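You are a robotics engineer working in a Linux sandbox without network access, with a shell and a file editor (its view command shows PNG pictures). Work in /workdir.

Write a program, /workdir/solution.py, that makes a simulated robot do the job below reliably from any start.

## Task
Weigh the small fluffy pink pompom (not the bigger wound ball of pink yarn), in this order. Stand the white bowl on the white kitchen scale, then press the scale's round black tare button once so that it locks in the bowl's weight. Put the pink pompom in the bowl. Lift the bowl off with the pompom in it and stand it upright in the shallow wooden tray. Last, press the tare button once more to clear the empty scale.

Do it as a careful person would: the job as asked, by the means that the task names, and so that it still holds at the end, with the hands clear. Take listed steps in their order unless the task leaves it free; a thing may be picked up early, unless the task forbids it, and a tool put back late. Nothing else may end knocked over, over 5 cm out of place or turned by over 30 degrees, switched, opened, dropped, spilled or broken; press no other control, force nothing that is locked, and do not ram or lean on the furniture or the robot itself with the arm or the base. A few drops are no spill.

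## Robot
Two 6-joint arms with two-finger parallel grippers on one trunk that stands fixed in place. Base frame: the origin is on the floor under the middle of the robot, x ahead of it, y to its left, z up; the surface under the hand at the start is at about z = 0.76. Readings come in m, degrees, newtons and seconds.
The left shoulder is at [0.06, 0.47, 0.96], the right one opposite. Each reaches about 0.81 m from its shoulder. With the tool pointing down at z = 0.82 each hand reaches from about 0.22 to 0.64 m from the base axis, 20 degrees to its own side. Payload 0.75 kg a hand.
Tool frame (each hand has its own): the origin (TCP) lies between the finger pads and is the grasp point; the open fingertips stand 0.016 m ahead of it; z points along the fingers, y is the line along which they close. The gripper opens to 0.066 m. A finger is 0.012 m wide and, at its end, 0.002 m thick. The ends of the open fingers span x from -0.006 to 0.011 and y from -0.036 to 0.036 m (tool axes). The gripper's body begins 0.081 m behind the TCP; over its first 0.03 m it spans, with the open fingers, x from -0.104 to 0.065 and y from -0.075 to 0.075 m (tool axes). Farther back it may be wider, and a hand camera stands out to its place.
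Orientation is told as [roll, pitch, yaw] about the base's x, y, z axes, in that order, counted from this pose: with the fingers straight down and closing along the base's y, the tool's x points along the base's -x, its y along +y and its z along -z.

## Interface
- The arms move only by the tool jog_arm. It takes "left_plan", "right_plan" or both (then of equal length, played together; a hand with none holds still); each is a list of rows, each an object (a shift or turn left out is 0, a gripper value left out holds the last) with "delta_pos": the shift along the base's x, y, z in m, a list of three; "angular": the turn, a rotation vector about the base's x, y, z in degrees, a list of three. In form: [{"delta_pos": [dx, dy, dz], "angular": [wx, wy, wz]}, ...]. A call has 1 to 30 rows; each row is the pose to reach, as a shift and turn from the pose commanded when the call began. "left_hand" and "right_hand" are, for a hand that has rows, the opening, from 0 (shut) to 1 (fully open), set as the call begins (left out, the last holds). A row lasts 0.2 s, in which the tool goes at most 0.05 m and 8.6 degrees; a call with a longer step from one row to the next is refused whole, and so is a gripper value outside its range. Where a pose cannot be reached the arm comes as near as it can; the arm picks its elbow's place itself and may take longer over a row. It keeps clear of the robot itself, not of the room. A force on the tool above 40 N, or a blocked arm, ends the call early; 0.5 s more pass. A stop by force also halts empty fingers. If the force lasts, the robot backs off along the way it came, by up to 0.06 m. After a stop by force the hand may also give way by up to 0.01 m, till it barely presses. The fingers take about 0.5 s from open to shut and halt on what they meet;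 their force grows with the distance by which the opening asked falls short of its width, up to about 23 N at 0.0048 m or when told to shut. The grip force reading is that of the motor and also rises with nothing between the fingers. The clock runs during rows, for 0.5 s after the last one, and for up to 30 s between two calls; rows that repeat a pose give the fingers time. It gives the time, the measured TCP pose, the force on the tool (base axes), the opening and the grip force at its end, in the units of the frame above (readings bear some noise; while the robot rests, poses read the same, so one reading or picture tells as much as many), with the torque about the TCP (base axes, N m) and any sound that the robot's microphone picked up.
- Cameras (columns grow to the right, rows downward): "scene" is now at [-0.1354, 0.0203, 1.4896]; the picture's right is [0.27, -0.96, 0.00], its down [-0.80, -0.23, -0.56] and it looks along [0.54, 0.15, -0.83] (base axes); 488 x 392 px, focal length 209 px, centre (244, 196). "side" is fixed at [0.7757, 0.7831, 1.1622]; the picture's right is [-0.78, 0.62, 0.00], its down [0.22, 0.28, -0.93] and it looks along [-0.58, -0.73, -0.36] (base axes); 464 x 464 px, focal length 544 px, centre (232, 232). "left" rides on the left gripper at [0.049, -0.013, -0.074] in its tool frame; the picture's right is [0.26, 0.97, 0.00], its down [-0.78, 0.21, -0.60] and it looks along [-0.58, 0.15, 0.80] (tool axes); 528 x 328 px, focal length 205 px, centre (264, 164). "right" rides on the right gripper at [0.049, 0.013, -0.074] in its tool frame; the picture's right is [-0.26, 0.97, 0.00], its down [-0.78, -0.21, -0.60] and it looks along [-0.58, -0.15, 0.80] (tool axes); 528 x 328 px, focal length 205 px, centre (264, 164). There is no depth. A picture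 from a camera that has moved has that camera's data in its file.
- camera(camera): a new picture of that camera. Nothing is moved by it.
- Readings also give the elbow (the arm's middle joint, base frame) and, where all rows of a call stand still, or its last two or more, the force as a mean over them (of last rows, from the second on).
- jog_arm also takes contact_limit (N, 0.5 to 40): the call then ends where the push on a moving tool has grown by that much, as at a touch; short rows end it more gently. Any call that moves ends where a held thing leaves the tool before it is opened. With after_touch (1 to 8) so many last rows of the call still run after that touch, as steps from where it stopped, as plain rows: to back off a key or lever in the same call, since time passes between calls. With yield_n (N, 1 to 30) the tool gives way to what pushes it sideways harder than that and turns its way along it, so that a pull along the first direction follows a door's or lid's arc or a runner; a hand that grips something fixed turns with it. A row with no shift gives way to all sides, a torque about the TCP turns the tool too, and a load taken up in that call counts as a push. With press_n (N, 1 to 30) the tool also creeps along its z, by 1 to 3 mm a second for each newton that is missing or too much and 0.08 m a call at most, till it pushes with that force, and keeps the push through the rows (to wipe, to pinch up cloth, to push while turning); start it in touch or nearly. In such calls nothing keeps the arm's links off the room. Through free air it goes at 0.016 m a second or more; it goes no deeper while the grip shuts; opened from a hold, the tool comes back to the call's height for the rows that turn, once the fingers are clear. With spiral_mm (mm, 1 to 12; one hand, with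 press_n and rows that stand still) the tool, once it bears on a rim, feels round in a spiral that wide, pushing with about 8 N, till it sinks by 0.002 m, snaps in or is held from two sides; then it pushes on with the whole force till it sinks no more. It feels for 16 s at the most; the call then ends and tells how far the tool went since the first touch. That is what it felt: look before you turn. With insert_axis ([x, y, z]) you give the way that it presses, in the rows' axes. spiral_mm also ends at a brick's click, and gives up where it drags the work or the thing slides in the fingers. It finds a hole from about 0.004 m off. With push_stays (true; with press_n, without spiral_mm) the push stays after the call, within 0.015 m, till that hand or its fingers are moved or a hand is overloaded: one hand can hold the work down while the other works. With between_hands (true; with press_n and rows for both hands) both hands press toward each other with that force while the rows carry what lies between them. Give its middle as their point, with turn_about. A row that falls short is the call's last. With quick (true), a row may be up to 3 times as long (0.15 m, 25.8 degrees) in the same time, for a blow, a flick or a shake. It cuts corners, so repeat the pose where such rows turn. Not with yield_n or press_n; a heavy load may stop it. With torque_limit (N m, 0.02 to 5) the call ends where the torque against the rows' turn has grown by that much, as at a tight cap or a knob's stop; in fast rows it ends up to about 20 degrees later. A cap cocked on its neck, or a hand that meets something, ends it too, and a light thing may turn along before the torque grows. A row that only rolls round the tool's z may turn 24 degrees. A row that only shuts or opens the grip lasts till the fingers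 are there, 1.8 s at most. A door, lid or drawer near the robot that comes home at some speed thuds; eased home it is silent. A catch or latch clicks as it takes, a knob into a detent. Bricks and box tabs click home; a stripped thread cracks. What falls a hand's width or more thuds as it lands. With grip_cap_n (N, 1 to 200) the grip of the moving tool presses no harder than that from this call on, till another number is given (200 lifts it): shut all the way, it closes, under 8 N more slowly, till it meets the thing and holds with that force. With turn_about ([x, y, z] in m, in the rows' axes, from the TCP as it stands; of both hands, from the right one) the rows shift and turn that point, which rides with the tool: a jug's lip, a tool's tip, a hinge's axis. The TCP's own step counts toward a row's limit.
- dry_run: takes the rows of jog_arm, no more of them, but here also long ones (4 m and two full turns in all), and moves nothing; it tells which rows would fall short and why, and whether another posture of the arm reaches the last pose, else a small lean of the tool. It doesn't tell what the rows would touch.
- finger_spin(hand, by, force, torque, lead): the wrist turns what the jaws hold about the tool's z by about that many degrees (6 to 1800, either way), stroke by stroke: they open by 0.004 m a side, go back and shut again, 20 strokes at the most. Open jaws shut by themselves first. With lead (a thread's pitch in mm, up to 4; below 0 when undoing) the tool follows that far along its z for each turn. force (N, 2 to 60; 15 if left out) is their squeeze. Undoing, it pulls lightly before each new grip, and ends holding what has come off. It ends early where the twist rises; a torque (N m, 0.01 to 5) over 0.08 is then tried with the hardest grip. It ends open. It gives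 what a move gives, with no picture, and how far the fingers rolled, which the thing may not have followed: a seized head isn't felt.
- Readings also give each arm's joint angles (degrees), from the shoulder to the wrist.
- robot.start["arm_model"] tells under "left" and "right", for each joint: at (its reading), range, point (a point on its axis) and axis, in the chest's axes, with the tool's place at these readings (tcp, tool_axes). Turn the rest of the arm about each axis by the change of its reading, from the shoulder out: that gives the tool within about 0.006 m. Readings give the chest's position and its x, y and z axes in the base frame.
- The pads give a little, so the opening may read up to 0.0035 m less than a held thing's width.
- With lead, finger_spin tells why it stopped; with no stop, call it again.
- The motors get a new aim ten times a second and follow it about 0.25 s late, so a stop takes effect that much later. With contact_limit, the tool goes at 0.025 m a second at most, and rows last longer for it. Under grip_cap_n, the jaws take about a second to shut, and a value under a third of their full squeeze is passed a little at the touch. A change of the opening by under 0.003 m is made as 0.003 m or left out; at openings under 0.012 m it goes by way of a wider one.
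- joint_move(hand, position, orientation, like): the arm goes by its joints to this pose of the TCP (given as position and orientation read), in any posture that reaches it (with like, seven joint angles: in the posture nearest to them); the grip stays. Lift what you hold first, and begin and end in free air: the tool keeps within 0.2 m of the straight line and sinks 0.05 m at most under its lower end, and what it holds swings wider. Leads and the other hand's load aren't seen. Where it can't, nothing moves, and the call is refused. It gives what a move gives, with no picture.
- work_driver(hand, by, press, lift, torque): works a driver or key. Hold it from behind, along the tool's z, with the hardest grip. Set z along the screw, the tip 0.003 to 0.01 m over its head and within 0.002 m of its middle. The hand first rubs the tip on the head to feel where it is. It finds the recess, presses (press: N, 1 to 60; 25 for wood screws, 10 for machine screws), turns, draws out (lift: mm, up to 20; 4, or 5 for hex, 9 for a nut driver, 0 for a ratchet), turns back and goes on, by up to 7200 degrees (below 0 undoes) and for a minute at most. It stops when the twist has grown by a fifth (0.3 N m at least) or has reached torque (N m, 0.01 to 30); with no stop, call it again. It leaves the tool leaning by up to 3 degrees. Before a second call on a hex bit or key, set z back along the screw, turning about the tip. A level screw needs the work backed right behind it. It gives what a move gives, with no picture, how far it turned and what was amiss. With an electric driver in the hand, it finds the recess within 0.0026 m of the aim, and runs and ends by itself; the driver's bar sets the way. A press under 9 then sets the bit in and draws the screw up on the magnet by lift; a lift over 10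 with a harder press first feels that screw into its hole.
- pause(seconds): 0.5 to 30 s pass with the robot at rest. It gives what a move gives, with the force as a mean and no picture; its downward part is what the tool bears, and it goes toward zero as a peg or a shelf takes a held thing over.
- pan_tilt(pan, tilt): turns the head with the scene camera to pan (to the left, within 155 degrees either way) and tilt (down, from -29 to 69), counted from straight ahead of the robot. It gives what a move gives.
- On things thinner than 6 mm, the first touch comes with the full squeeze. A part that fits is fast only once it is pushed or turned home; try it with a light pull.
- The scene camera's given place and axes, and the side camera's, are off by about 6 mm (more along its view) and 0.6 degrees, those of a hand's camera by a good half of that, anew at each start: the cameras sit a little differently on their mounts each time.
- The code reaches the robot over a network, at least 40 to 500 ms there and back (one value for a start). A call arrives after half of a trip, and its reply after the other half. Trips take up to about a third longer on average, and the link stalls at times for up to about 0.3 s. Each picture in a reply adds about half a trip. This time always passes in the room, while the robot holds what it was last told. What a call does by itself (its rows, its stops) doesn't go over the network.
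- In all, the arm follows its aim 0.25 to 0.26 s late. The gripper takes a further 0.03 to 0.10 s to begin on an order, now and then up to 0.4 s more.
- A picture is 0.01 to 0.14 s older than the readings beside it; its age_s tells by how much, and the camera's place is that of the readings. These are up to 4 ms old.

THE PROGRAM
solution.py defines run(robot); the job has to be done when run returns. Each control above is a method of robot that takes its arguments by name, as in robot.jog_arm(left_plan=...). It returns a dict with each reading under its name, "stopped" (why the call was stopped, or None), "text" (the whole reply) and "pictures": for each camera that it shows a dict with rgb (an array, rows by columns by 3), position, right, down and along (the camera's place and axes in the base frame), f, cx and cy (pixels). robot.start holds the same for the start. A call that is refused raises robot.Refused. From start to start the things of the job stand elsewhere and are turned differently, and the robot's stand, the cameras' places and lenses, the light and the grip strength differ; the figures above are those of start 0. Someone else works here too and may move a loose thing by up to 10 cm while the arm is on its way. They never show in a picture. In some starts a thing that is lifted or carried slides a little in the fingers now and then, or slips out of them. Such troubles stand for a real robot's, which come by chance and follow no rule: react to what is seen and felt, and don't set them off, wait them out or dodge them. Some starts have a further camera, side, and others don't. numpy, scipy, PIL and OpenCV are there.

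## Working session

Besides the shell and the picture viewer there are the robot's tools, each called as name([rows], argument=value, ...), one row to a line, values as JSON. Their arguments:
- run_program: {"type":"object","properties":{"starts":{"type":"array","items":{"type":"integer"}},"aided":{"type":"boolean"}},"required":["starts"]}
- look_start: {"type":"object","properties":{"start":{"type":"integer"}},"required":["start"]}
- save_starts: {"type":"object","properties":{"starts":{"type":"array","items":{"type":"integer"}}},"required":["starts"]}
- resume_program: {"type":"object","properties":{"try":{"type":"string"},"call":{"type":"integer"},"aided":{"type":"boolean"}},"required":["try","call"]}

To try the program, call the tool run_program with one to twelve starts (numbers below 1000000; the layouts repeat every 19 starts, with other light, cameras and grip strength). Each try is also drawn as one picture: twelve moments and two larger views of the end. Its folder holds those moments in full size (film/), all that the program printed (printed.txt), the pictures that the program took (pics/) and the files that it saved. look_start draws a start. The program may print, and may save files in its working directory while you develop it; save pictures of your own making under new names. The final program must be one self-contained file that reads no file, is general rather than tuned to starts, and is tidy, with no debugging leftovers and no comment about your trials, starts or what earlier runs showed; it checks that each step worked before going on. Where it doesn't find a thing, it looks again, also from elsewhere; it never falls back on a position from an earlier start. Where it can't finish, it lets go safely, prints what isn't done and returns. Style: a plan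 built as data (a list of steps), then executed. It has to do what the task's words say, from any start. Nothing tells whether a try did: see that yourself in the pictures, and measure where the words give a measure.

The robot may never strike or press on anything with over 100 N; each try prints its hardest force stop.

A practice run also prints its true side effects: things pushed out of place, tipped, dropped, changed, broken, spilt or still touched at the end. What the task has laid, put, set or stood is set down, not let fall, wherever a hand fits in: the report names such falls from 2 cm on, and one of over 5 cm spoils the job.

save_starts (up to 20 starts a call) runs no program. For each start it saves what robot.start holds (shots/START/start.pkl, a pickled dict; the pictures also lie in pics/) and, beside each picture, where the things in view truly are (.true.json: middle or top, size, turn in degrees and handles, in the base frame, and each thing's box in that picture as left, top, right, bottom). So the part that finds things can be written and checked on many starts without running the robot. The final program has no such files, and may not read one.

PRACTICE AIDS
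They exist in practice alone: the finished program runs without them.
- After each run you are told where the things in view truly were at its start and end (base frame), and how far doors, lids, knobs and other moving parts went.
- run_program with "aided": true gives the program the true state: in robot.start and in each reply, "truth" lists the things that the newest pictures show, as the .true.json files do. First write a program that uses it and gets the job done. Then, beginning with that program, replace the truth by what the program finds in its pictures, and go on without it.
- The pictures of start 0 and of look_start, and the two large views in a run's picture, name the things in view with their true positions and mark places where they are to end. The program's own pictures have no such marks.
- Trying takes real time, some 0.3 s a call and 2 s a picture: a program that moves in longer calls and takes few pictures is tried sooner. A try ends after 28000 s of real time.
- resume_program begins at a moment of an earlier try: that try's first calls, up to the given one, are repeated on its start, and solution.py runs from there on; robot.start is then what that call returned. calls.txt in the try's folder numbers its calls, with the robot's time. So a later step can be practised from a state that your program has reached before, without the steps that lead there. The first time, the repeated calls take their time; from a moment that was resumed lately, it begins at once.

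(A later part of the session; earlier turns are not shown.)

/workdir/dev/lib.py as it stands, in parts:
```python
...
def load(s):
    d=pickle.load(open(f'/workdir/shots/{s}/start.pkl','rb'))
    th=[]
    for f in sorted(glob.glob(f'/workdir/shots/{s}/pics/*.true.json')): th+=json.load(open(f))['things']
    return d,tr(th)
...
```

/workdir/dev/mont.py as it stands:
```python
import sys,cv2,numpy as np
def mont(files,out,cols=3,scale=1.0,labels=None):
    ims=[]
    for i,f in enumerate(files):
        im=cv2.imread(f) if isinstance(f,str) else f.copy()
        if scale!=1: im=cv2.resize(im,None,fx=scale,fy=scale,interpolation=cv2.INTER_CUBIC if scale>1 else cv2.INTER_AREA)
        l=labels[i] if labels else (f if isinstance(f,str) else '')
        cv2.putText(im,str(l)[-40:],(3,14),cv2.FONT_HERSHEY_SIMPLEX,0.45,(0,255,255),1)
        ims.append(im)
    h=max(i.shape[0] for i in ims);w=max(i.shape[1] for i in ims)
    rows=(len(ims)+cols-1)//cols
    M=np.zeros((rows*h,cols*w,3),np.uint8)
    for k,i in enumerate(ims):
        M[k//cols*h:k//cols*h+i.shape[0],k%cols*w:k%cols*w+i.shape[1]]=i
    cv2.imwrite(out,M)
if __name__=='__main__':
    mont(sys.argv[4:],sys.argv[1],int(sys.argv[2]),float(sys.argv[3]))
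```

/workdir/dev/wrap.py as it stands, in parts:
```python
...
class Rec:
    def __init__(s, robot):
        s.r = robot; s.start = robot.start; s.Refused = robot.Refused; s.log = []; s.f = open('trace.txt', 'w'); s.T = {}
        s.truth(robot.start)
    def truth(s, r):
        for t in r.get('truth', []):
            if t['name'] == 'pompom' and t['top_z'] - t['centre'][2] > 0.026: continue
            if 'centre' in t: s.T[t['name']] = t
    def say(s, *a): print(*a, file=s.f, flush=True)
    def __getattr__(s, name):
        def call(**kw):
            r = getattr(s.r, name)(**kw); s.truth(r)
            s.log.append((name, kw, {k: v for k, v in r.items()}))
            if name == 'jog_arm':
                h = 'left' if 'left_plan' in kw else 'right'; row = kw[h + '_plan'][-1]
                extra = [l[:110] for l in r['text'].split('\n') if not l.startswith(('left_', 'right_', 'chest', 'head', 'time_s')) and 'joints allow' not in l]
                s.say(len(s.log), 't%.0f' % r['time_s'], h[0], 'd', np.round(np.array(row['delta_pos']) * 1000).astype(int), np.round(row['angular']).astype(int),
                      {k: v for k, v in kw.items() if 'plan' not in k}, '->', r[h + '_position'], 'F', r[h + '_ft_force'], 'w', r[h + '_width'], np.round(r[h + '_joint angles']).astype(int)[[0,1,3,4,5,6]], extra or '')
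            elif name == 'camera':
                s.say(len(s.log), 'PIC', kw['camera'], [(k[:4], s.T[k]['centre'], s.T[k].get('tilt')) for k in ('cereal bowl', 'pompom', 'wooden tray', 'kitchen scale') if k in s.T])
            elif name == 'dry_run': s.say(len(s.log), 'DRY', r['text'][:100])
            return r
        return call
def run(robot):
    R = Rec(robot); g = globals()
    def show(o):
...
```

```bash
cd /workdir && for s in 15 24; do grep -B14 -A8 SETBACK runs/009_start$s/trace.txt | cut -c1-150; echo; done
```

```text
6 DRY every row is in reach
    choose right = P([ 0.3663 -0.2955  0.811 ] [19. -0. -2.])
7 t10 r d [  62   88 -139] [18  0 -2] {'right_hand': 0.6969696969696969} -> [0.3605, -0.3345, 0.921] F [3.3, 0.5, 7.5] w 0.0461 [ 14  -3 123  22  55  
8 t11 r d [ 5  3 -6] [0 1 0] {'right_hand': 0.6969696969696969} -> [0.3608, -0.3323, 0.909] F [-12.0, -3.2, 0.5] w 0.0461 [ 14   0 123  23  55   3] 
9 t12 r d [4 1 6] [ 0 -1  0] {'right_hand': 0.6969696969696969} -> [0.3664, -0.3303, 0.9141] F [-8.1, -2.3, -1.1] w 0.0461 [ 14   0 122  23  55   3] 
10 PIC right [('cere', [0.365, -0.218, 0.794], 0), ('pomp', [0.424, 0.147, 0.78], None), ('wood', [0.329, 0.376, 0.775], 0), ('kitc', [0.43, 0.0, 0.76
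    search bowl = S([ 0.3545 -0.2195  0.7604] yaw-0 tilt0 slant[-1. -2.] s0.92 v0.47)
11 t14 r d [-19   7   1] [-1 -2  0] {} -> [0.3514, -0.3226, 0.9126] F [13.9, 3.7, -1.8] w 0.0461 [ 17  -3 125  22  53   6] 
12 t15 r d [-4 -1  3] [ 0 -1  0] {} -> [0.347, -0.3235, 0.916] F [14.7, 2.4, -1.0] w 0.0461 [ 17  -4 126  21  52   6] 
13 t16 r d [  4  16 -53] [1 2 0] {} -> [0.3528, -0.3078, 0.8714] F [3.4, -0.3, 7.6] w 0.0461 [ 19   3 128  26  43   2] 
14 t17 r d [-1  0 -8] [0 2 0] {} -> [0.3478, -0.3077, 0.8593] F [-11.8, -3.8, 0.8] w 0.0461 [ 19   5 128  26  44   2] 
15 t18 r d [4 0 4] [ 0 -1  0] {} -> [0.3501, -0.3076, 0.8606] F [-9.8, -2.3, -3.1] w 0.0461 [ 19   5 128  26  44   2] 
16 PIC right [('cere', [0.422, -0.184, 0.794], 0), ('pomp', [0.424, 0.147, 0.78], None), ('wood', [0.329, 0.376, 0.775], 0), ('kitc', [0.43, 0.0, 0.76
    search bowl = None
  !! SETBACK the bowl isn't where it was
17 t21 r d [  0 -22  65] [0 0 0] {} -> [0.3497, -0.3272, 0.9186] F [-1.4, 0.9, -10.2] w 0.0461 [ 15  -2 124  22  57   5] 
18 t22 r d [-50 -93 131] [-19  -1   2] {'right_hand': 1.0} -> [0.303, -0.4193, 1.0535] F [1.5, 0.2, -9.3] w 0.0661 [ 11 -21 112   1  88  11] 
20 PIC scene [('cere', [0.422, -0.184, 0.794], 0), ('pomp', [0.424, 0.147, 0.78], None), ('wood', [0.329, 0.376, 0.775], 0), ('kitc', [0.43, 0.0, 0.76
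    search bowl = S([ 0.419  -0.1896  0.7693] yaw-0 tilt0 slant[0. 0.] s0.93 v1.00)
    search scale = S([ 0.4301 -0.0068  0.7653] yaw-1 tilt0 slant[0. 0.] s0.89 v1.00)
    search tray = S([0.3333 0.3707 0.7647] yaw-3 tilt0 slant[0. 0.] s0.78 v1.00)
    search pompom = S([0.4293 0.1409 0.76  ] yaw0 tilt0 slant[0. 0.] s0.79 v1.00)
21 DRY every row is in reach

    search pompom = S([0.4235 0.1506 0.76  ] yaw0 tilt0 slant[0. 0.] s0.96 v1.00)
5 DRY every row is in reach
    choose right = P([ 0.4267 -0.0645  0.829 ] [ 19.   0. -20.])
6 DRY every row is in reach
    choose right = P([ 0.3119 -0.2915  0.811 ] [19. -0.  5.])
7 t8 r d [  13   92 -138] [19  0  4] {'right_hand': 0.6969696969696969} -> [0.3117, -0.3321, 0.9218] F [1.7, -0.9, 5.9] w 0.046 [ 16 -10 132  23  56  
8 t9 r d [ 3  5 -7] [-1  1  1] {'right_hand': 0.6969696969696969} -> [0.3101, -0.3274, 0.9099] F [-11.5, -5.2, -0.1] w 0.046 [ 17  -8 131  23  55  -1]
9 t10 r d [5 0 5] [ 0 -1  0] {'right_hand': 0.6969696969696969} -> [0.3162, -0.3252, 0.9145] F [-11.2, -2.6, -2.5] w 0.046 [ 17  -7 130  23  56  -1] 
10 PIC right [('cere', [0.311, -0.22, 0.794], 0), ('pomp', [0.424, 0.147, 0.78], None), ('wood', [0.343, 0.36, 0.775], 0), ('kitc', [0.43, 0.0, 0.769]
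    search bowl = S([ 0.311  -0.2198  0.7605] yaw-0 tilt0 slant[ 2. -3.] s1.00 v0.50)
11 t11 r d [  2  18 -51] [0 0 0] {} -> [0.3215, -0.3072, 0.8672] F [2.5, -0.6, 6.2] w 0.046 [ 20   0 132  26  45  -3] 
12 t12 r d [-3  0 -4] [0 1 0] {} -> [0.3198, -0.3064, 0.8633] F [2.8, -0.7, 6.8] w 0.046 [ 21   1 132  26  44  -3] 
13 PIC right [('cere', [0.369, -0.246, 0.794], 0), ('pomp', [0.424, 0.147, 0.78], None), ('wood', [0.343, 0.36, 0.775], 0), ('kitc', [0.43, 0.0, 0.769
    search bowl = None
  !! SETBACK the bowl isn't where it was
14 t14 r d [  2 -22  64] [0 0 0] {} -> [0.3162, -0.3275, 0.9147] F [-0.1, 1.5, -9.1] w 0.046 [ 17  -6 129  22  58   0] 
15 t16 r d [-16 -92 135] [-18  -3  -5] {'right_hand': 1.0} -> [0.3048, -0.4198, 1.0503] F [1.2, 1.5, -8.8] w 0.066 [ 11 -21 113   1  88  10] 
17 PIC scene [('cere', [0.369, -0.246, 0.794], 0), ('pomp', [0.424, 0.147, 0.78], None), ('wood', [0.343, 0.36, 0.775], 0), ('kitc', [0.43, 0.0, 0.769
    search bowl = S([ 0.3615 -0.2458  0.7694] yaw-0 tilt0 slant[0. 0.] s0.81 v1.00)
    search scale = S([0.4201 0.0013 0.77  ] yaw-0 tilt0 slant[0. 0.] s0.95 v1.00)
    search tray = S([0.3347 0.3638 0.7702] yaw162 tilt0 slant[0. 0.] s0.87 v1.00)
    search pompom = S([0.4242 0.1505 0.76  ] yaw0 tilt0 slant[0. 0.] s0.96 v1.00)
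18 DRY every row is in reach
```

```bash
cd /workdir && python3 - <<'E'
s=open('dev/wrap.py').read()
s=s.replace('''        def call(**kw):
            r = getattr(s.r, name)(**kw); s.truth(r)
''','''        def call(**kw):
            if name == 'jog_arm' and s.fault:
                h = 'left' if 'left_plan' in kw else 'right'; rows = kw[h + '_plan']; d = np.array(rows[-1]['delta_pos'])
                last = next((x for n, k, x in reversed(s.log) if n == 'jog_arm'), s.start)
                if 0.004 < last[h + '_width'] < 0.02 and np.hypot(*d[:2]) > 0.09 and h + '_hand' not in kw:
                    s.carries += 1
                    if s.carries == s.fault[0]:
                        share, s.fault = s.fault[1], None
                        s.say('  ## FAULT')
                        call(**{h + '_plan': rows[:max(1, round(share * len(rows)))]})
                        still = [{'delta_pos': [0, 0, 0]}]
                        call(**{h + '_plan': still * 4, h + '_hand': 0.6})
                        return call(**{h + '_plan': still * 4, h + '_hand': 0.0})
            r = getattr(s.r, name)(**kw); s.truth(r)
''')
s=s.replace('''        s.truth(robot.start)
''','''        s.truth(robot.start); s.carries = 0; s.fault = None
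        if FAULTS and 'cereal bowl' in s.T:
            k = int(np.argmin([np.hypot(*(np.array(b[:2]) - s.T['cereal bowl']['centre'][:2])) + np.hypot(*(np.array(b[2:]) - s.T['wooden tray']['centre'][:2])) for b in LAYOUTS]))
            s.fault = FAULTS.get(k)
''')
open('dev/wrap.py','w').write(s)
import sys; sys.path.insert(0,'dev')
import os; os.chdir('dev')
from lib import *
L=[[*load(s)[1]['cereal bowl']['centre'][:2],*load(s)[1]['wooden tray']['centre'][:2]] for s in range(19)]
open('layouts.py','w').write('\nLAYOUTS = %r\n'%L)
E
cat > dev/mk.sh <<'E'
cd /workdir; cat src/[a-z]_*.py > dev/sol.py
if [ "$1" = dev ]; then cat dev/sol.py dev/layouts.py dev/wrap.py > solution.py; echo "FAULTS = {$2}" >> solution.py; fi
if [ "$1" = final ]; then cp dev/sol.py solution.py; fi
E
bash dev/mk.sh dev "2:(1,0.3), 8:(1,0.72), 3:(2,0.4), 10:(2,0.15), 7:(3,0.35), 11:(3,0.7)"; tail -3 solution.py
```

```text
    try: _run(R)
    finally: pickle.dump((robot.start, R.log), open('rec.pkl', 'wb'))
FAULTS = {2:(1,0.3), 8:(1,0.72), 3:(2,0.4), 10:(2,0.15), 7:(3,0.35), 11:(3,0.7)}
```

run_program(starts=[2,8,3,10,7,11], aided=true)

```text
start 2: the program crashed; ended at 29 s after 23 calls; force stops 0; side effects: cereal bowl was let fall 3 cm into its place; picture: runs/010_start2/film.png
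truly, at the start (base frame, m): cereal bowl middle [0.385, -0.282, 0.794], turned 103.0 degrees; kitchen scale pan top [0.448, 0.0, 0.778], turned -90.0 degrees; kitchen scale tare button middle [0.344, -0.055, 0.779], slid to -0.0 (shut 0.0, open 0.002); pompom middle [0.424, 0.147, 0.78]; bowl top [0.385, -0.282, 0.768], turned 103.0 degrees; wooden tray top [0.343, 0.344, 0.763], turned -84.0 degrees; kitchen scale middle [0.43, 0.0, 0.769], turned -90.0 degrees; pompom tie middle [0.479, 0.147, 0.764]; wooden tray middle [0.343, 0.344, 0.775], turned -84.0 degrees; cream second upper arch middle [0.589, 0.21, 0.781], turned to 168.0 degrees (shut 0.0, open 180.0); cream second lower arch middle [0.589, 0.21, 0.772], turned to 168.0 degrees (shut 0.0, open 180.0); pompom middle [0.659, 0.148, 0.786]; pompom hanging loop middle [0.675, 0.099, 0.765]; pompom maker half middle [0.672, 0.214, 0.785], turned 1.0 degrees; pompom maker middle [0.672, 0.214, 0.768], turned 1.0 degrees
truly, at the end (base frame, m): cereal bowl middle [0.403, -0.198, 0.794], turned 105.0 degrees; kitchen scale pan top [0.448, 0.0, 0.778], turned -90.0 degrees; kitchen scale tare button middle [0.344, -0.055, 0.779], slid to -0.0 (shut 0.0, open 0.002); pompom middle [0.424, 0.147, 0.78]; bowl top [0.403, -0.198, 0.768], turned 105.0 degrees; wooden tray top [0.343, 0.344, 0.763], turned -84.0 degrees; index card middle [0.525, -0.405, 0.761], turned -87.0 degrees; loose yarn middle [0.657, -0.271, 0.773]; kitchen scale middle [0.43, 0.0, 0.769], turned -90.0 degrees; wooden tray middle [0.343, 0.344, 0.775], turned -84.0 degrees; rubber stamp middle [0.63, -0.445, 0.798], turned -84.0 degrees; ink pad middle [0.565, -0.55, 0.768], turned -90.0 degrees; yarn winder spindle middle [0.725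, -0.435, 0.83], turned to 0.0 degrees (shut 0.0, open 360.0); pompom maker half middle [0.55, 0.51, 0.785], turned -78.0 degrees; red first upper arch middle [0.544, 0.505, 0.782], turned to 0.0 degrees (shut 0.0, open 180.0); red first lower arch middle [0.544, 0.505, 0.771], turned to 0.0 degrees (shut 0.0, open 180.0)
truly, parts that move: kitchen scale tare button slides from 0 (shut) to 2 (open) mm: -0 at the start, -0 to -0 on the way, -0 at the end; cream second upper arch turns from 0 (shut) to 180 (open) degrees: 168 at the start, 168 to 168 on the way, 168 at the end; cream second lower arch turns from 0 (shut) to 180 (open) degrees: 168 at the start, 168 to 168 on the way, 168 at the end; red first upper arch turns from 0 (shut) to 180 (open) degrees: 0 at the start, 0 to 0 on the way, 0 at the end; red first lower arch turns from 0 (shut) to 180 (open) degrees: 0 at the start, 0 to 0 on the way, 0 at the end; red second upper arch turns from 0 (shut) to 180 (open) degrees: -0 at the start, -0 to -0 on the way, -0 at the end; yarn winder spindle turns from 0 (shut) to 360 (open) degrees: 0 at the start, 0 to 0 on the way, 0 at the end
Traceback (most recent call last):
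  File "solution.py", line 1010, in run
    try: _run(R)
         ~~~~^^^
  File "solution.py", line 935, in run
    attempt(table, step)
    ~~~~~~~^^^^^^^^^^^^^
  File "solution.py", line 1000, in w
    try: o = f(*a, **k)
             ~^^^^^^^^^
  File "solution.py", line 914, in attempt
    put(table, *step.place, needed)
    ~~~^^^^^^^^^^^^^^^^^^^^^^^^^^^^
  File "solution.py", line 901, in put
    (stand_bowl if thing is BOWL else lay_pompom)(table, base)
    ~~~~~~~~~~~~~~~~~~~~~~~~~~~~~~~~~~~~~~~~~~~~~^^^^^^^^^^^^^
  File "solution.py", line 818, in stand_bowl
    hand.move(carrying(seat.position, height), pace=CARRY_PACE)
    ~~~~~~~~~^^^^^^^^^^^^^^^^^^^^^^^^^^^^^^^^^^^^^^^^^^^^^^^^^^
  File "solution.py", line 573, in move
    self.jog(target, opening, pace)
    ~~~~~~~~^^^^^^^^^^^^^^^^^^^^^^^
  File "solution.py", line 548, in jog
    reply = self.robot.jog_arm(**order, **limits)
  File "solution.py", line 976, in call
    call(**{h + '_plan': still * 4, h + '_hand': 0.6})
    ~~~~^^^^^^^^^^^^^^^^^^^^^^^^^^^^^^^^^^^^^^^^^^^^^^
  File "solution.py", line 983, in call
    s.say(len(s.log), 't%.0f' % r['time_s'], h[0], 'd', np.round(np.array(row['delta_pos']) * 1000).astype(int), np.round(row['angular']).astype(int),
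                                                                                                                          ~~~^^^^^^^^^^^
KeyError: 'angular'

start 8: the program crashed; ended at 27 s after 23 calls; force stops 0; side effects: none; picture: runs/010_start8/film.png
truly, at the start (base frame, m): cereal bowl middle [0.345, -0.308, 0.794], turned -34.0 degrees; kitchen scale pan top [0.448, 0.0, 0.778], turned -90.0 degrees; kitchen scale tare button middle [0.344, -0.055, 0.779], slid to -0.0 (shut 0.0, open 0.002); pompom middle [0.424, 0.147, 0.78]; bowl top [0.345, -0.308, 0.768], turned -34.0 degrees; wooden tray top [0.381, 0.36, 0.763], turned -71.0 degrees; kitchen scale middle [0.43, 0.0, 0.769], turned -90.0 degrees; pompom tie middle [0.479, 0.147, 0.764]; cream second upper arch middle [0.589, 0.21, 0.781], turned to 168.0 degrees (shut 0.0, open 180.0); cream second lower arch middle [0.589, 0.21, 0.772], turned to 168.0 degrees (shut 0.0, open 180.0); wooden tray middle [0.381, 0.36, 0.775], turned -71.0 degrees; index card middle [0.525, -0.405, 0.761], turned -87.0 degrees; pompom middle [0.659, 0.148, 0.786]; pompom maker half middle [0.672, 0.214, 0.785], turned 1.0 degrees; pompom hanging loop middle [0.675, 0.099, 0.765]; loose yarn middle [0.657, -0.271, 0.773]
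truly, at the end (base frame, m): cereal bowl middle [0.43, -0.09, 0.812], turned -35.0 degrees; kitchen scale pan top [0.448, 0.0, 0.778], turned -90.0 degrees; kitchen scale tare button middle [0.344, -0.055, 0.779], slid to -0.0 (shut 0.0, open 0.002); pompom middle [0.424, 0.147, 0.78]; bowl top [0.43, -0.087, 0.786], turned -35.0 degrees; wooden tray top [0.381, 0.36, 0.763], turned -71.0 degrees; kitchen scale middle [0.43, 0.0, 0.769], turned -90.0 degrees; loose yarn middle [0.657, -0.271, 0.773]; index card middle [0.525, -0.405, 0.761], turned -87.0 degrees; wooden tray middle [0.381, 0.36, 0.775], turned -71.0 degrees; pompom tie middle [0.479, 0.147, 0.764]; pompom hanging loop middle [0.675, 0.099, 0.765]; pompom maker half middle [0.55, 0.51, 0.785], turned -78.0 degrees; red first upper arch middle [0.544, 0.505, 0.782], turned to 0.0 degrees (shut 0.0, open 180.0); rubber stamp middle [0.63, -0.445, 0.798], turned -84.0 degrees; red first lower arch middle [0.544, 0.505, 0.771], turned to 0.0 degrees (shut 0.0, open 180.0)
truly, parts that move: kitchen scale tare button slides from 0 (shut) to 2 (open) mm: -0 at the start, -0 to -0 on the way, -0 at the end; cream second upper arch turns from 0 (shut) to 180 (open) degrees: 168 at the start, 168 to 168 on the way, 168 at the end; cream second lower arch turns from 0 (shut) to 180 (open) degrees: 168 at the start, 168 to 168 on the way, 168 at the end; red first upper arch turns from 0 (shut) to 180 (open) degrees: 0 at the start, 0 to 0 on the way, 0 at the end; red first lower arch turns from 0 (shut) to 180 (open) degrees: 0 at the start, 0 to 0 on the way, 0 at the end; orange first upper arch turns from 0 (shut) to 180 (open) degrees: 0 at the start, 0 to 0 on the way, 0 at the end; yarn winder spindle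 turns from 0 (shut) to 360 (open) degrees: 0 at the start, 0 to 0 on the way, 0 at the end; yarn winder crank turns from 0 (shut) to 360 (open) degrees: 0 at the start, 0 to 0 on the way, 0 at the end
Traceback (most recent call last):
  File "solution.py", line 1010, in run
    try: _run(R)
         ~~~~^^^
  File "solution.py", line 935, in run
    attempt(table, step)
    ~~~~~~~^^^^^^^^^^^^^
  File "solution.py", line 1000, in w
    try: o = f(*a, **k)
             ~^^^^^^^^^
  File "solution.py", line 914, in attempt
    put(table, *step.place, needed)
    ~~~^^^^^^^^^^^^^^^^^^^^^^^^^^^^
  File "solution.py", line 901, in put
    (stand_bowl if thing is BOWL else lay_pompom)(table, base)
    ~~~~~~~~~~~~~~~~~~~~~~~~~~~~~~~~~~~~~~~~~~~~~^^^^^^^^^^^^^
  File "solution.py", line 818, in stand_bowl
    hand.move(carrying(seat.position, height), pace=CARRY_PACE)
    ~~~~~~~~~^^^^^^^^^^^^^^^^^^^^^^^^^^^^^^^^^^^^^^^^^^^^^^^^^^
  File "solution.py", line 573, in move
    self.jog(target, opening, pace)
    ~~~~~~~~^^^^^^^^^^^^^^^^^^^^^^^
  File "solution.py", line 548, in jog
    reply = self.robot.jog_arm(**order, **limits)
  File "solution.py", line 976, in call
    call(**{h + '_plan': still * 4, h + '_hand': 0.6})
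    ~~~~^^^^^^^^^^^^^^^^^^^^^^^^^^^^^^^^^^^^^^^^^^^^^^
  File "solution.py", line 983, in call
    s.say(len(s.log), 't%.0f' % r['time_s'], h[0], 'd', np.round(np.array(row['delta_pos']) * 1000).astype(int), np.round(row['angular']).astype(int),
                                                                                                                          ~~~^^^^^^^^^^^
KeyError: 'angular'

start 3: the program crashed; ended at 100 s after 65 calls; force stops 0; side effects: none; picture: runs/010_start3/film.png
truly, at the start (base frame, m): cereal bowl middle [0.45, -0.245, 0.794], turned 177.0 degrees; kitchen scale pan top [0.448, 0.0, 0.778], turned -90.0 degrees; kitchen scale tare button middle [0.344, -0.055, 0.779], slid to -0.0 (shut 0.0, open 0.002); pompom middle [0.424, 0.147, 0.78]; bowl top [0.45, -0.245, 0.768], turned 177.0 degrees; wooden tray top [0.434, 0.323, 0.763], turned 155.0 degrees; kitchen scale middle [0.43, 0.0, 0.769], turned -90.0 degrees; pompom tie middle [0.479, 0.147, 0.764]; wooden tray middle [0.434, 0.323, 0.775], turned 155.0 degrees; index card middle [0.525, -0.405, 0.761], turned -87.0 degrees; loose yarn middle [0.657, -0.271, 0.773]; cream second upper arch middle [0.589, 0.21, 0.781], turned to 168.0 degrees (shut 0.0, open 180.0); cream second lower arch middle [0.589, 0.21, 0.772], turned to 168.0 degrees (shut 0.0, open 180.0); rubber stamp middle [0.63, -0.445, 0.798], turned -84.0 degrees; pompom middle [0.659, 0.148, 0.786]; pompom maker half middle [0.672, 0.214, 0.785], turned 1.0 degrees
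truly, at the end (base frame, m): cereal bowl middle [0.457, 0.003, 0.812], turned 172.0 degrees; kitchen scale pan top [0.448, 0.0, 0.778], turned -90.0 degrees; kitchen scale tare button middle [0.344, -0.055, 0.779], slid to -0.0 (shut 0.0, open 0.002); pompom middle [0.412, 0.164, 0.781]; bowl top [0.457, 0.003, 0.786], turned 172.0 degrees; wooden tray top [0.434, 0.323, 0.763], turned 155.0 degrees; pompom tie middle [0.45, 0.146, 0.769]; kitchen scale middle [0.43, 0.0, 0.769], turned -90.0 degrees; cream second upper arch middle [0.589, 0.21, 0.781], turned to 168.0 degrees (shut 0.0, open 180.0); cream second lower arch middle [0.589, 0.21, 0.772], turned to 168.0 degrees (shut 0.0, open 180.0); pompom middle [0.659, 0.148, 0.786]; wooden tray middle [0.434, 0.323, 0.775], turned 155.0 degrees; pompom hanging loop middle [0.675, 0.099, 0.765]; pompom maker half middle [0.672, 0.214, 0.785], turned 1.0 degrees; pompom maker middle [0.672, 0.214, 0.768], turned 1.0 degrees; cream first lower arch middle [0.755, 0.221, 0.772], turned to 172.0 degrees (shut 0.0, open 180.0)
truly, parts that move: kitchen scale tare button slides from 0 (shut) to 2 (open) mm: -0 at the start, -0 to 2 on the way, -0 at the end; cream second upper arch turns from 0 (shut) to 180 (open) degrees: 168 at the start, 168 to 168 on the way, 168 at the end; cream second lower arch turns from 0 (shut) to 180 (open) degrees: 168 at the start, 168 to 168 on the way, 168 at the end; red first upper arch turns from 0 (shut) to 180 (open) degrees: 0 at the start, 0 to 0 on the way, 0 at the end; red first lower arch turns from 0 (shut) to 180 (open) degrees: 0 at the start, 0 to 0 on the way, 0 at the end; orange first upper arch turns from 0 (shut) to 180 (open) degrees: 0 at the start, 0 to 0 on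 the way, 0 at the end; yarn winder spindle turns from 0 (shut) to 360 (open) degrees: 0 at the start, 0 to 0 on the way, 0 at the end; yarn winder crank turns from 0 (shut) to 360 (open) degrees: 0 at the start, 0 to 0 on the way, 0 at the end
Done: stand the bowl on the scale.
Done: tare the scale with the bowl on it.
Traceback (most recent call last):
  File "solution.py", line 1010, in run
    try: _run(R)
         ~~~~^^^
  File "solution.py", line 935, in run
    attempt(table, step)
    ~~~~~~~^^^^^^^^^^^^^
  File "solution.py", line 1000, in w
    try: o = f(*a, **k)
             ~^^^^^^^^^
  File "solution.py", line 914, in attempt
    put(table, *step.place, needed)
    ~~~^^^^^^^^^^^^^^^^^^^^^^^^^^^^
  File "solution.py", line 901, in put
    (stand_bowl if thing is BOWL else lay_pompom)(table, base)
    ~~~~~~~~~~~~~~~~~~~~~~~~~~~~~~~~~~~~~~~~~~~~~^^^^^^^^^^^^^
  File "solution.py", line 845, in lay_pompom
    sighting = home_in(hand, base, bowl, drop, (0.085, 0.05))[0]
               ~~~~~~~^^^^^^^^^^^^^^^^^^^^^^^^^^^^^^^^^^^^^^^
  File "solution.py", line 753, in home_in
    hand.move(aim(sighting, grip).backed(standoff), opening)
    ~~~~~~~~~^^^^^^^^^^^^^^^^^^^^^^^^^^^^^^^^^^^^^^^^^^^^^^^
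  File "solution.py", line 573, in move
    self.jog(target, opening, pace)
    ~~~~~~~~^^^^^^^^^^^^^^^^^^^^^^^
  File "solution.py", line 548, in jog
    reply = self.robot.jog_arm(**order, **limits)
  File "solution.py", line 976, in call
    call(**{h + '_plan': still * 4, h + '_hand': 0.6})
    ~~~~^^^^^^^^^^^^^^^^^^^^^^^^^^^^^^^^^^^^^^^^^^^^^^
  File "solution.py", line 983, in call
    s.say(len(s.log), 't%.0f' % r['time_s'], h[0], 'd', np.round(np.array(row['delta_pos']) * 1000).astype(int), np.round(row['angular']).astype(int),
                                                                                                                          ~~~^^^^^^^^^^^
KeyError: 'angular'

start 10: the program crashed; ended at 109 s after 93 calls; force stops 0; side effects: none; picture: runs/010_start10/film.png
truly, at the start (base frame, m): cereal bowl middle [0.39, -0.26, 0.794], turned -72.0 degrees; kitchen scale pan top [0.448, 0.0, 0.778], turned -90.0 degrees; kitchen scale tare button middle [0.344, -0.055, 0.779], slid to -0.0 (shut 0.0, open 0.002); pompom middle [0.424, 0.147, 0.78]; bowl top [0.39, -0.26, 0.768], turned -72.0 degrees; wooden tray top [0.32, 0.337, 0.763], turned 95.0 degrees; pompom tie middle [0.479, 0.147, 0.764]; kitchen scale middle [0.43, 0.0, 0.769], turned -90.0 degrees; wooden tray middle [0.32, 0.337, 0.775], turned 95.0 degrees; cream second upper arch middle [0.589, 0.21, 0.781], turned to 168.0 degrees (shut 0.0, open 180.0); cream second lower arch middle [0.589, 0.21, 0.772], turned to 168.0 degrees (shut 0.0, open 180.0); pompom middle [0.659, 0.148, 0.786]; pompom maker half middle [0.672, 0.214, 0.785], turned 1.0 degrees; pompom hanging loop middle [0.675, 0.099, 0.765]; pompom maker middle [0.672, 0.214, 0.768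], turned 1.0 degrees; index card middle [0.525, -0.405, 0.761], turned -87.0 degrees
truly, at the end (base frame, m): cereal bowl middle [0.451, 0.044, 0.812], turned -101.0 degrees; kitchen scale pan top [0.454, 0.041, 0.778], turned -87.0 degrees; kitchen scale tare button middle [0.353, -0.019, 0.779], slid to -0.0 (shut 0.0, open 0.002); pompom middle [0.424, 0.154, 0.78]; bowl top [0.451, 0.044, 0.786], turned -101.0 degrees; wooden tray top [0.32, 0.337, 0.763], turned 95.0 degrees; pompom tie middle [0.438, 0.152, 0.766]; kitchen scale middle [0.436, 0.04, 0.769], turned -87.0 degrees; cream second upper arch middle [0.589, 0.21, 0.781], turned to 168.0 degrees (shut 0.0, open 180.0); cream second lower arch middle [0.589, 0.21, 0.772], turned to 168.0 degrees (shut 0.0, open 180.0); wooden tray middle [0.32, 0.337, 0.775], turned 95.0 degrees; pompom middle [0.659, 0.148, 0.786]; pompom maker half middle [0.672, 0.214, 0.785], turned 1.0 degrees; pompom maker middle [0.672, 0.214, 0.768], turned 1.0 degrees; pompom hanging loop middle [0.675, 0.099, 0.765]; short pompom tie middle [0.705, 0.144, 0.763]
truly, parts that move: kitchen scale tare button slides from 0 (shut) to 2 (open) mm: -0 at the start, -0 to 2 on the way, -0 at the end; cream second upper arch turns from 0 (shut) to 180 (open) degrees: 168 at the start, 168 to 168 on the way, 168 at the end; cream second lower arch turns from 0 (shut) to 180 (open) degrees: 168 at the start, 168 to 168 on the way, 168 at the end; red first upper arch turns from 0 (shut) to 180 (open) degrees: 0 at the start, 0 to 0 on the way, 0 at the end; red first lower arch turns from 0 (shut) to 180 (open) degrees: 0 at the start, 0 to 0 on the way, 0 at the end; orange first upper arch turns from 0 (shut) to 180 (open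) degrees: 0 at the start, 0 to 0 on the way, 0 at the end; yarn winder spindle turns from 0 (shut) to 360 (open) degrees: 0 at the start, 0 to 0 on the way, 0 at the end; orange first lower arch turns from 0 (shut) to 180 (open) degrees: 0 at the start, 0 to 0 on the way, 0 at the end
Trying to stand the bowl on the scale: the bowl isn't where it was.
Done: stand the bowl on the scale.
Done: tare the scale with the bowl on it.
Traceback (most recent call last):
  File "solution.py", line 1010, in run
    try: _run(R)
         ~~~~^^^
  File "solution.py", line 935, in run
    attempt(table, step)
    ~~~~~~~^^^^^^^^^^^^^
  File "solution.py", line 1000, in w
    try: o = f(*a, **k)
             ~^^^^^^^^^
  File "solution.py", line 914, in attempt
    put(table, *step.place, needed)
    ~~~^^^^^^^^^^^^^^^^^^^^^^^^^^^^
  File "solution.py", line 901, in put
    (stand_bowl if thing is BOWL else lay_pompom)(table, base)
    ~~~~~~~~~~~~~~~~~~~~~~~~~~~~~~~~~~~~~~~~~~~~~^^^^^^^^^^^^^
  File "solution.py", line 845, in lay_pompom
    sighting = home_in(hand, base, bowl, drop, (0.085, 0.05))[0]
               ~~~~~~~^^^^^^^^^^^^^^^^^^^^^^^^^^^^^^^^^^^^^^^
  File "solution.py", line 753, in home_in
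    hand.move(aim(sighting, grip).backed(standoff), opening)
    ~~~~~~~~~^^^^^^^^^^^^^^^^^^^^^^^^^^^^^^^^^^^^^^^^^^^^^^^
  File "solution.py", line 573, in move
    self.jog(target, opening, pace)
    ~~~~~~~~^^^^^^^^^^^^^^^^^^^^^^^
  File "solution.py", line 548, in jog
    reply = self.robot.jog_arm(**order, **limits)
  File "solution.py", line 976, in call
    call(**{h + '_plan': still * 4, h + '_hand': 0.6})
    ~~~~^^^^^^^^^^^^^^^^^^^^^^^^^^^^^^^^^^^^^^^^^^^^^^
  File "solution.py", line 983, in call
    s.say(len(s.log), 't%.0f' % r['time_s'], h[0], 'd', np.round(np.array(row['delta_pos']) * 1000).astype(int), np.round(row['angular']).astype(int),
                                                                                                                          ~~~^^^^^^^^^^^
KeyError: 'angular'

start 7: the program crashed; ended at 118 s after 102 calls; force stops 0; side effects: bowl was dropped, not set down; cereal bowl was let fall 4 cm into its place; picture: runs/010_start7/film.png
truly, at the start (base frame, m): cereal bowl middle [0.361, -0.224, 0.794], turned 12.0 degrees; kitchen scale pan top [0.448, 0.0, 0.778], turned -90.0 degrees; kitchen scale tare button middle [0.344, -0.055, 0.779], slid to -0.0 (shut 0.0, open 0.002); pompom middle [0.424, 0.147, 0.78]; bowl top [0.361, -0.224, 0.768], turned 12.0 degrees; wooden tray top [0.358, 0.328, 0.763], turned -162.0 degrees; kitchen scale middle [0.43, 0.0, 0.769], turned -90.0 degrees; pompom tie middle [0.479, 0.147, 0.764]; wooden tray middle [0.358, 0.328, 0.775], turned -162.0 degrees; index card middle [0.525, -0.405, 0.761], turned -87.0 degrees
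truly, at the end (base frame, m): cereal bowl middle [0.42, 0.134, 0.794], turned -39.0 degrees; kitchen scale pan top [0.448, 0.0, 0.778], turned -90.0 degrees; pompom middle [0.415, 0.156, 0.788]; bowl top [0.42, 0.134, 0.768], turned -39.0 degrees; wooden tray top [0.358, 0.328, 0.763], turned -162.0 degrees; pompom tie middle [0.452, 0.127, 0.787]; wooden tray middle [0.358, 0.328, 0.775], turned -162.0 degrees; cream second upper arch middle [0.589, 0.21, 0.781], turned to 168.0 degrees (shut 0.0, open 180.0); cream second lower arch middle [0.589, 0.21, 0.772], turned to 168.0 degrees (shut 0.0, open 180.0); kitchen scale middle [0.43, 0.0, 0.769], turned -90.0 degrees; pompom middle [0.659, 0.148, 0.786]; pompom maker half middle [0.672, 0.214, 0.785], turned 1.0 degrees; pompom maker middle [0.672, 0.214, 0.768], turned 1.0 degrees; pompom hanging loop middle [0.675, 0.099, 0.765]; short pompom tie middle [0.705, 0.144, 0.763]; long pompom tie middle [0.709, 0.144, 0.765]
truly, parts that move: kitchen scale tare button slides from 0 (shut) to 2 (open) mm: -0 at the start, -0 to 2 on the way, -0 at the end; red first upper arch turns from 0 (shut) to 180 (open) degrees: 0 at the start, 0 to 0 on the way, 0 at the end; red first lower arch turns from 0 (shut) to 180 (open) degrees: 0 at the start, 0 to 0 on the way, 0 at the end; red second upper arch turns from 0 (shut) to 180 (open) degrees: -0 at the start, -0 to -0 on the way, -0 at the end; red second lower arch turns from 0 (shut) to 180 (open) degrees: -0 at the start, -0 to -0 on the way, -0 at the end; yarn winder spindle turns from 0 (shut) to 360 (open) degrees: 0 at the start, 0 to 0 on the way, 0 at the end; cream second upper arch turns from 0 (shut) to 180 (open) degrees: 168 at the start, 168 to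 168 on the way, 168 at the end; cream second lower arch turns from 0 (shut) to 180 (open) degrees: 168 at the start, 168 to 168 on the way, 168 at the end
Done: stand the bowl on the scale.
Done: tare the scale with the bowl on it.
Done: put the pompom in the bowl.
Traceback (most recent call last):
  File "solution.py", line 1010, in run
    try: _run(R)
         ~~~~^^^
  File "solution.py", line 935, in run
    attempt(table, step)
    ~~~~~~~^^^^^^^^^^^^^
  File "solution.py", line 1000, in w
    try: o = f(*a, **k)
             ~^^^^^^^^^
  File "solution.py", line 914, in attempt
    put(table, *step.place, needed)
    ~~~^^^^^^^^^^^^^^^^^^^^^^^^^^^^
  File "solution.py", line 901, in put
    (stand_bowl if thing is BOWL else lay_pompom)(table, base)
    ~~~~~~~~~~~~~~~~~~~~~~~~~~~~~~~~~~~~~~~~~~~~~^^^^^^^^^^^^^
  File "solution.py", line 818, in stand_bowl
    hand.move(carrying(seat.position, height), pace=CARRY_PACE)
    ~~~~~~~~~^^^^^^^^^^^^^^^^^^^^^^^^^^^^^^^^^^^^^^^^^^^^^^^^^^
  File "solution.py", line 573, in move
    self.jog(target, opening, pace)
    ~~~~~~~~^^^^^^^^^^^^^^^^^^^^^^^
  File "solution.py", line 548, in jog
    reply = self.robot.jog_arm(**order, **limits)
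  File "solution.py", line 976, in call
    call(**{h + '_plan': still * 4, h + '_hand': 0.6})
    ~~~~^^^^^^^^^^^^^^^^^^^^^^^^^^^^^^^^^^^^^^^^^^^^^^
  File "solution.py", line 983, in call
    s.say(len(s.log), 't%.0f' % r['time_s'], h[0], 'd', np.round(np.array(row['delta_pos']) * 1000).astype(int), np.round(row['angular']).astype(int),
                                                                                                                          ~~~^^^^^^^^^^^
KeyError: 'angular'

start 11: the program crashed; ended at 134 s after 102 calls; force stops 0; side effects: bowl is still touched; picture: runs/010_start11/film.png
truly, at the start (base frame, m): cereal bowl middle [0.443, -0.231, 0.794], turned -17.0 degrees; kitchen scale pan top [0.448, 0.0, 0.778], turned -90.0 degrees; kitchen scale tare button middle [0.344, -0.055, 0.779], slid to -0.0 (shut 0.0, open 0.002); pompom middle [0.424, 0.147, 0.78]; bowl top [0.443, -0.231, 0.768], turned -17.0 degrees; wooden tray top [0.398, 0.32, 0.763], turned 166.0 degrees; kitchen scale middle [0.43, 0.0, 0.769], turned -90.0 degrees; pompom tie middle [0.479, 0.147, 0.764]; wooden tray middle [0.398, 0.32, 0.775], turned 166.0 degrees; cream second upper arch middle [0.589, 0.21, 0.781], turned to 168.0 degrees (shut 0.0, open 180.0); cream second lower arch middle [0.589, 0.21, 0.772], turned to 168.0 degrees (shut 0.0, open 180.0); pompom middle [0.659, 0.148, 0.786]; pompom maker half middle [0.672, 0.214, 0.785], turned 1.0 degrees; pompom hanging loop middle [0.675, 0.099, 0.765]; pompom maker middle [0.672, 0.214, 0.768], turned 1.0 degrees; index card middle [0.525, -0.405, 0.761], turned -87.0 degrees
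truly, at the end (base frame, m): cereal bowl middle [0.414, 0.216, 0.822], turned -4.0 degrees; kitchen scale pan top [0.448, 0.0, 0.778], turned -90.0 degrees; kitchen scale tare button middle [0.344, -0.055, 0.779], slid to -0.0 (shut 0.0, open 0.002); pompom middle [0.42, 0.2, 0.81]; bowl top [0.416, 0.224, 0.797], turned -4.0 degrees; wooden tray top [0.398, 0.32, 0.763], turned 166.0 degrees; pompom tie middle [0.428, 0.233, 0.808]; wooden tray middle [0.398, 0.32, 0.775], turned 166.0 degrees; cream second upper arch middle [0.589, 0.21, 0.781], turned to 168.0 degrees (shut 0.0, open 180.0); cream second lower arch middle [0.589, 0.21, 0.772], turned to 168.0 degrees (shut 0.0, open 180.0); red first upper arch middle [0.544, 0.505, 0.782], turned to 0.0 degrees (shut 0.0, open 180.0); red first lower arch middle [0.544, 0.505, 0.771], turned to 0.0 degrees (shut 0.0, open 180.0); pompom maker half middle [0.55, 0.51, 0.785], turned -78.0 degrees; kitchen scale middle [0.43, 0.0, 0.769], turned -90.0 degrees; pompom maker half middle [0.672, 0.214, 0.785], turned 1.0 degrees; pompom maker middle [0.672, 0.214, 0.768], turned 1.0 degrees
truly, parts that move: kitchen scale tare button slides from 0 (shut) to 2 (open) mm: -0 at the start, -0 to 1.9 on the way, -0 at the end; cream second upper arch turns from 0 (shut) to 180 (open) degrees: 168 at the start, 168 to 168 on the way, 168 at the end; cream second lower arch turns from 0 (shut) to 180 (open) degrees: 168 at the start, 168 to 168 on the way, 168 at the end; red first upper arch turns from 0 (shut) to 180 (open) degrees: 0 at the start, 0 to 0 on the way, 0 at the end; red first lower arch turns from 0 (shut) to 180 (open) degrees: 0 at the start, 0 to 0 on the way, 0 at the end; orange first upper arch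 turns from 0 (shut) to 180 (open) degrees: 0 at the start, 0 to 0 on the way, 0 at the end; yarn winder spindle turns from 0 (shut) to 360 (open) degrees: 0 at the start, 0 to 0 on the way, 0 at the end; cream first upper arch turns from 0 (shut) to 180 (open) degrees: 172 at the start, 172 to 172 on the way, 172 at the end
Done: stand the bowl on the scale.
Done: tare the scale with the bowl on it.
Done: put the pompom in the bowl.
Traceback (most recent call last):
  File "solution.py", line 1010, in run
    try: _run(R)
         ~~~~^^^
  File "solution.py", line 935, in run
    attempt(table, step)
    ~~~~~~~^^^^^^^^^^^^^
  File "solution.py", line 1000, in w
    try: o = f(*a, **k)
             ~^^^^^^^^^
  File "solution.py", line 914, in attempt
    put(table, *step.place, needed)
    ~~~^^^^^^^^^^^^^^^^^^^^^^^^^^^^
  File "solution.py", line 901, in put
    (stand_bowl if thing is BOWL else lay_pompom)(table, base)
    ~~~~~~~~~~~~~~~~~~~~~~~~~~~~~~~~~~~~~~~~~~~~~^^^^^^^^^^^^^
  File "solution.py", line 818, in stand_bowl
    hand.move(carrying(seat.position, height), pace=CARRY_PACE)
    ~~~~~~~~~^^^^^^^^^^^^^^^^^^^^^^^^^^^^^^^^^^^^^^^^^^^^^^^^^^
  File "solution.py", line 573, in move
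    self.jog(target, opening, pace)
    ~~~~~~~~^^^^^^^^^^^^^^^^^^^^^^^
  File "solution.py", line 548, in jog
    reply = self.robot.jog_arm(**order, **limits)
  File "solution.py", line 976, in call
    call(**{h + '_plan': still * 4, h + '_hand': 0.6})
    ~~~~^^^^^^^^^^^^^^^^^^^^^^^^^^^^^^^^^^^^^^^^^^^^^^
  File "solution.py", line 983, in call
    s.say(len(s.log), 't%.0f' % r['time_s'], h[0], 'd', np.round(np.array(row['delta_pos']) * 1000).astype(int), np.round(row['angular']).astype(int),
                                                                                                                          ~~~^^^^^^^^^^^
KeyError: 'angular'
```

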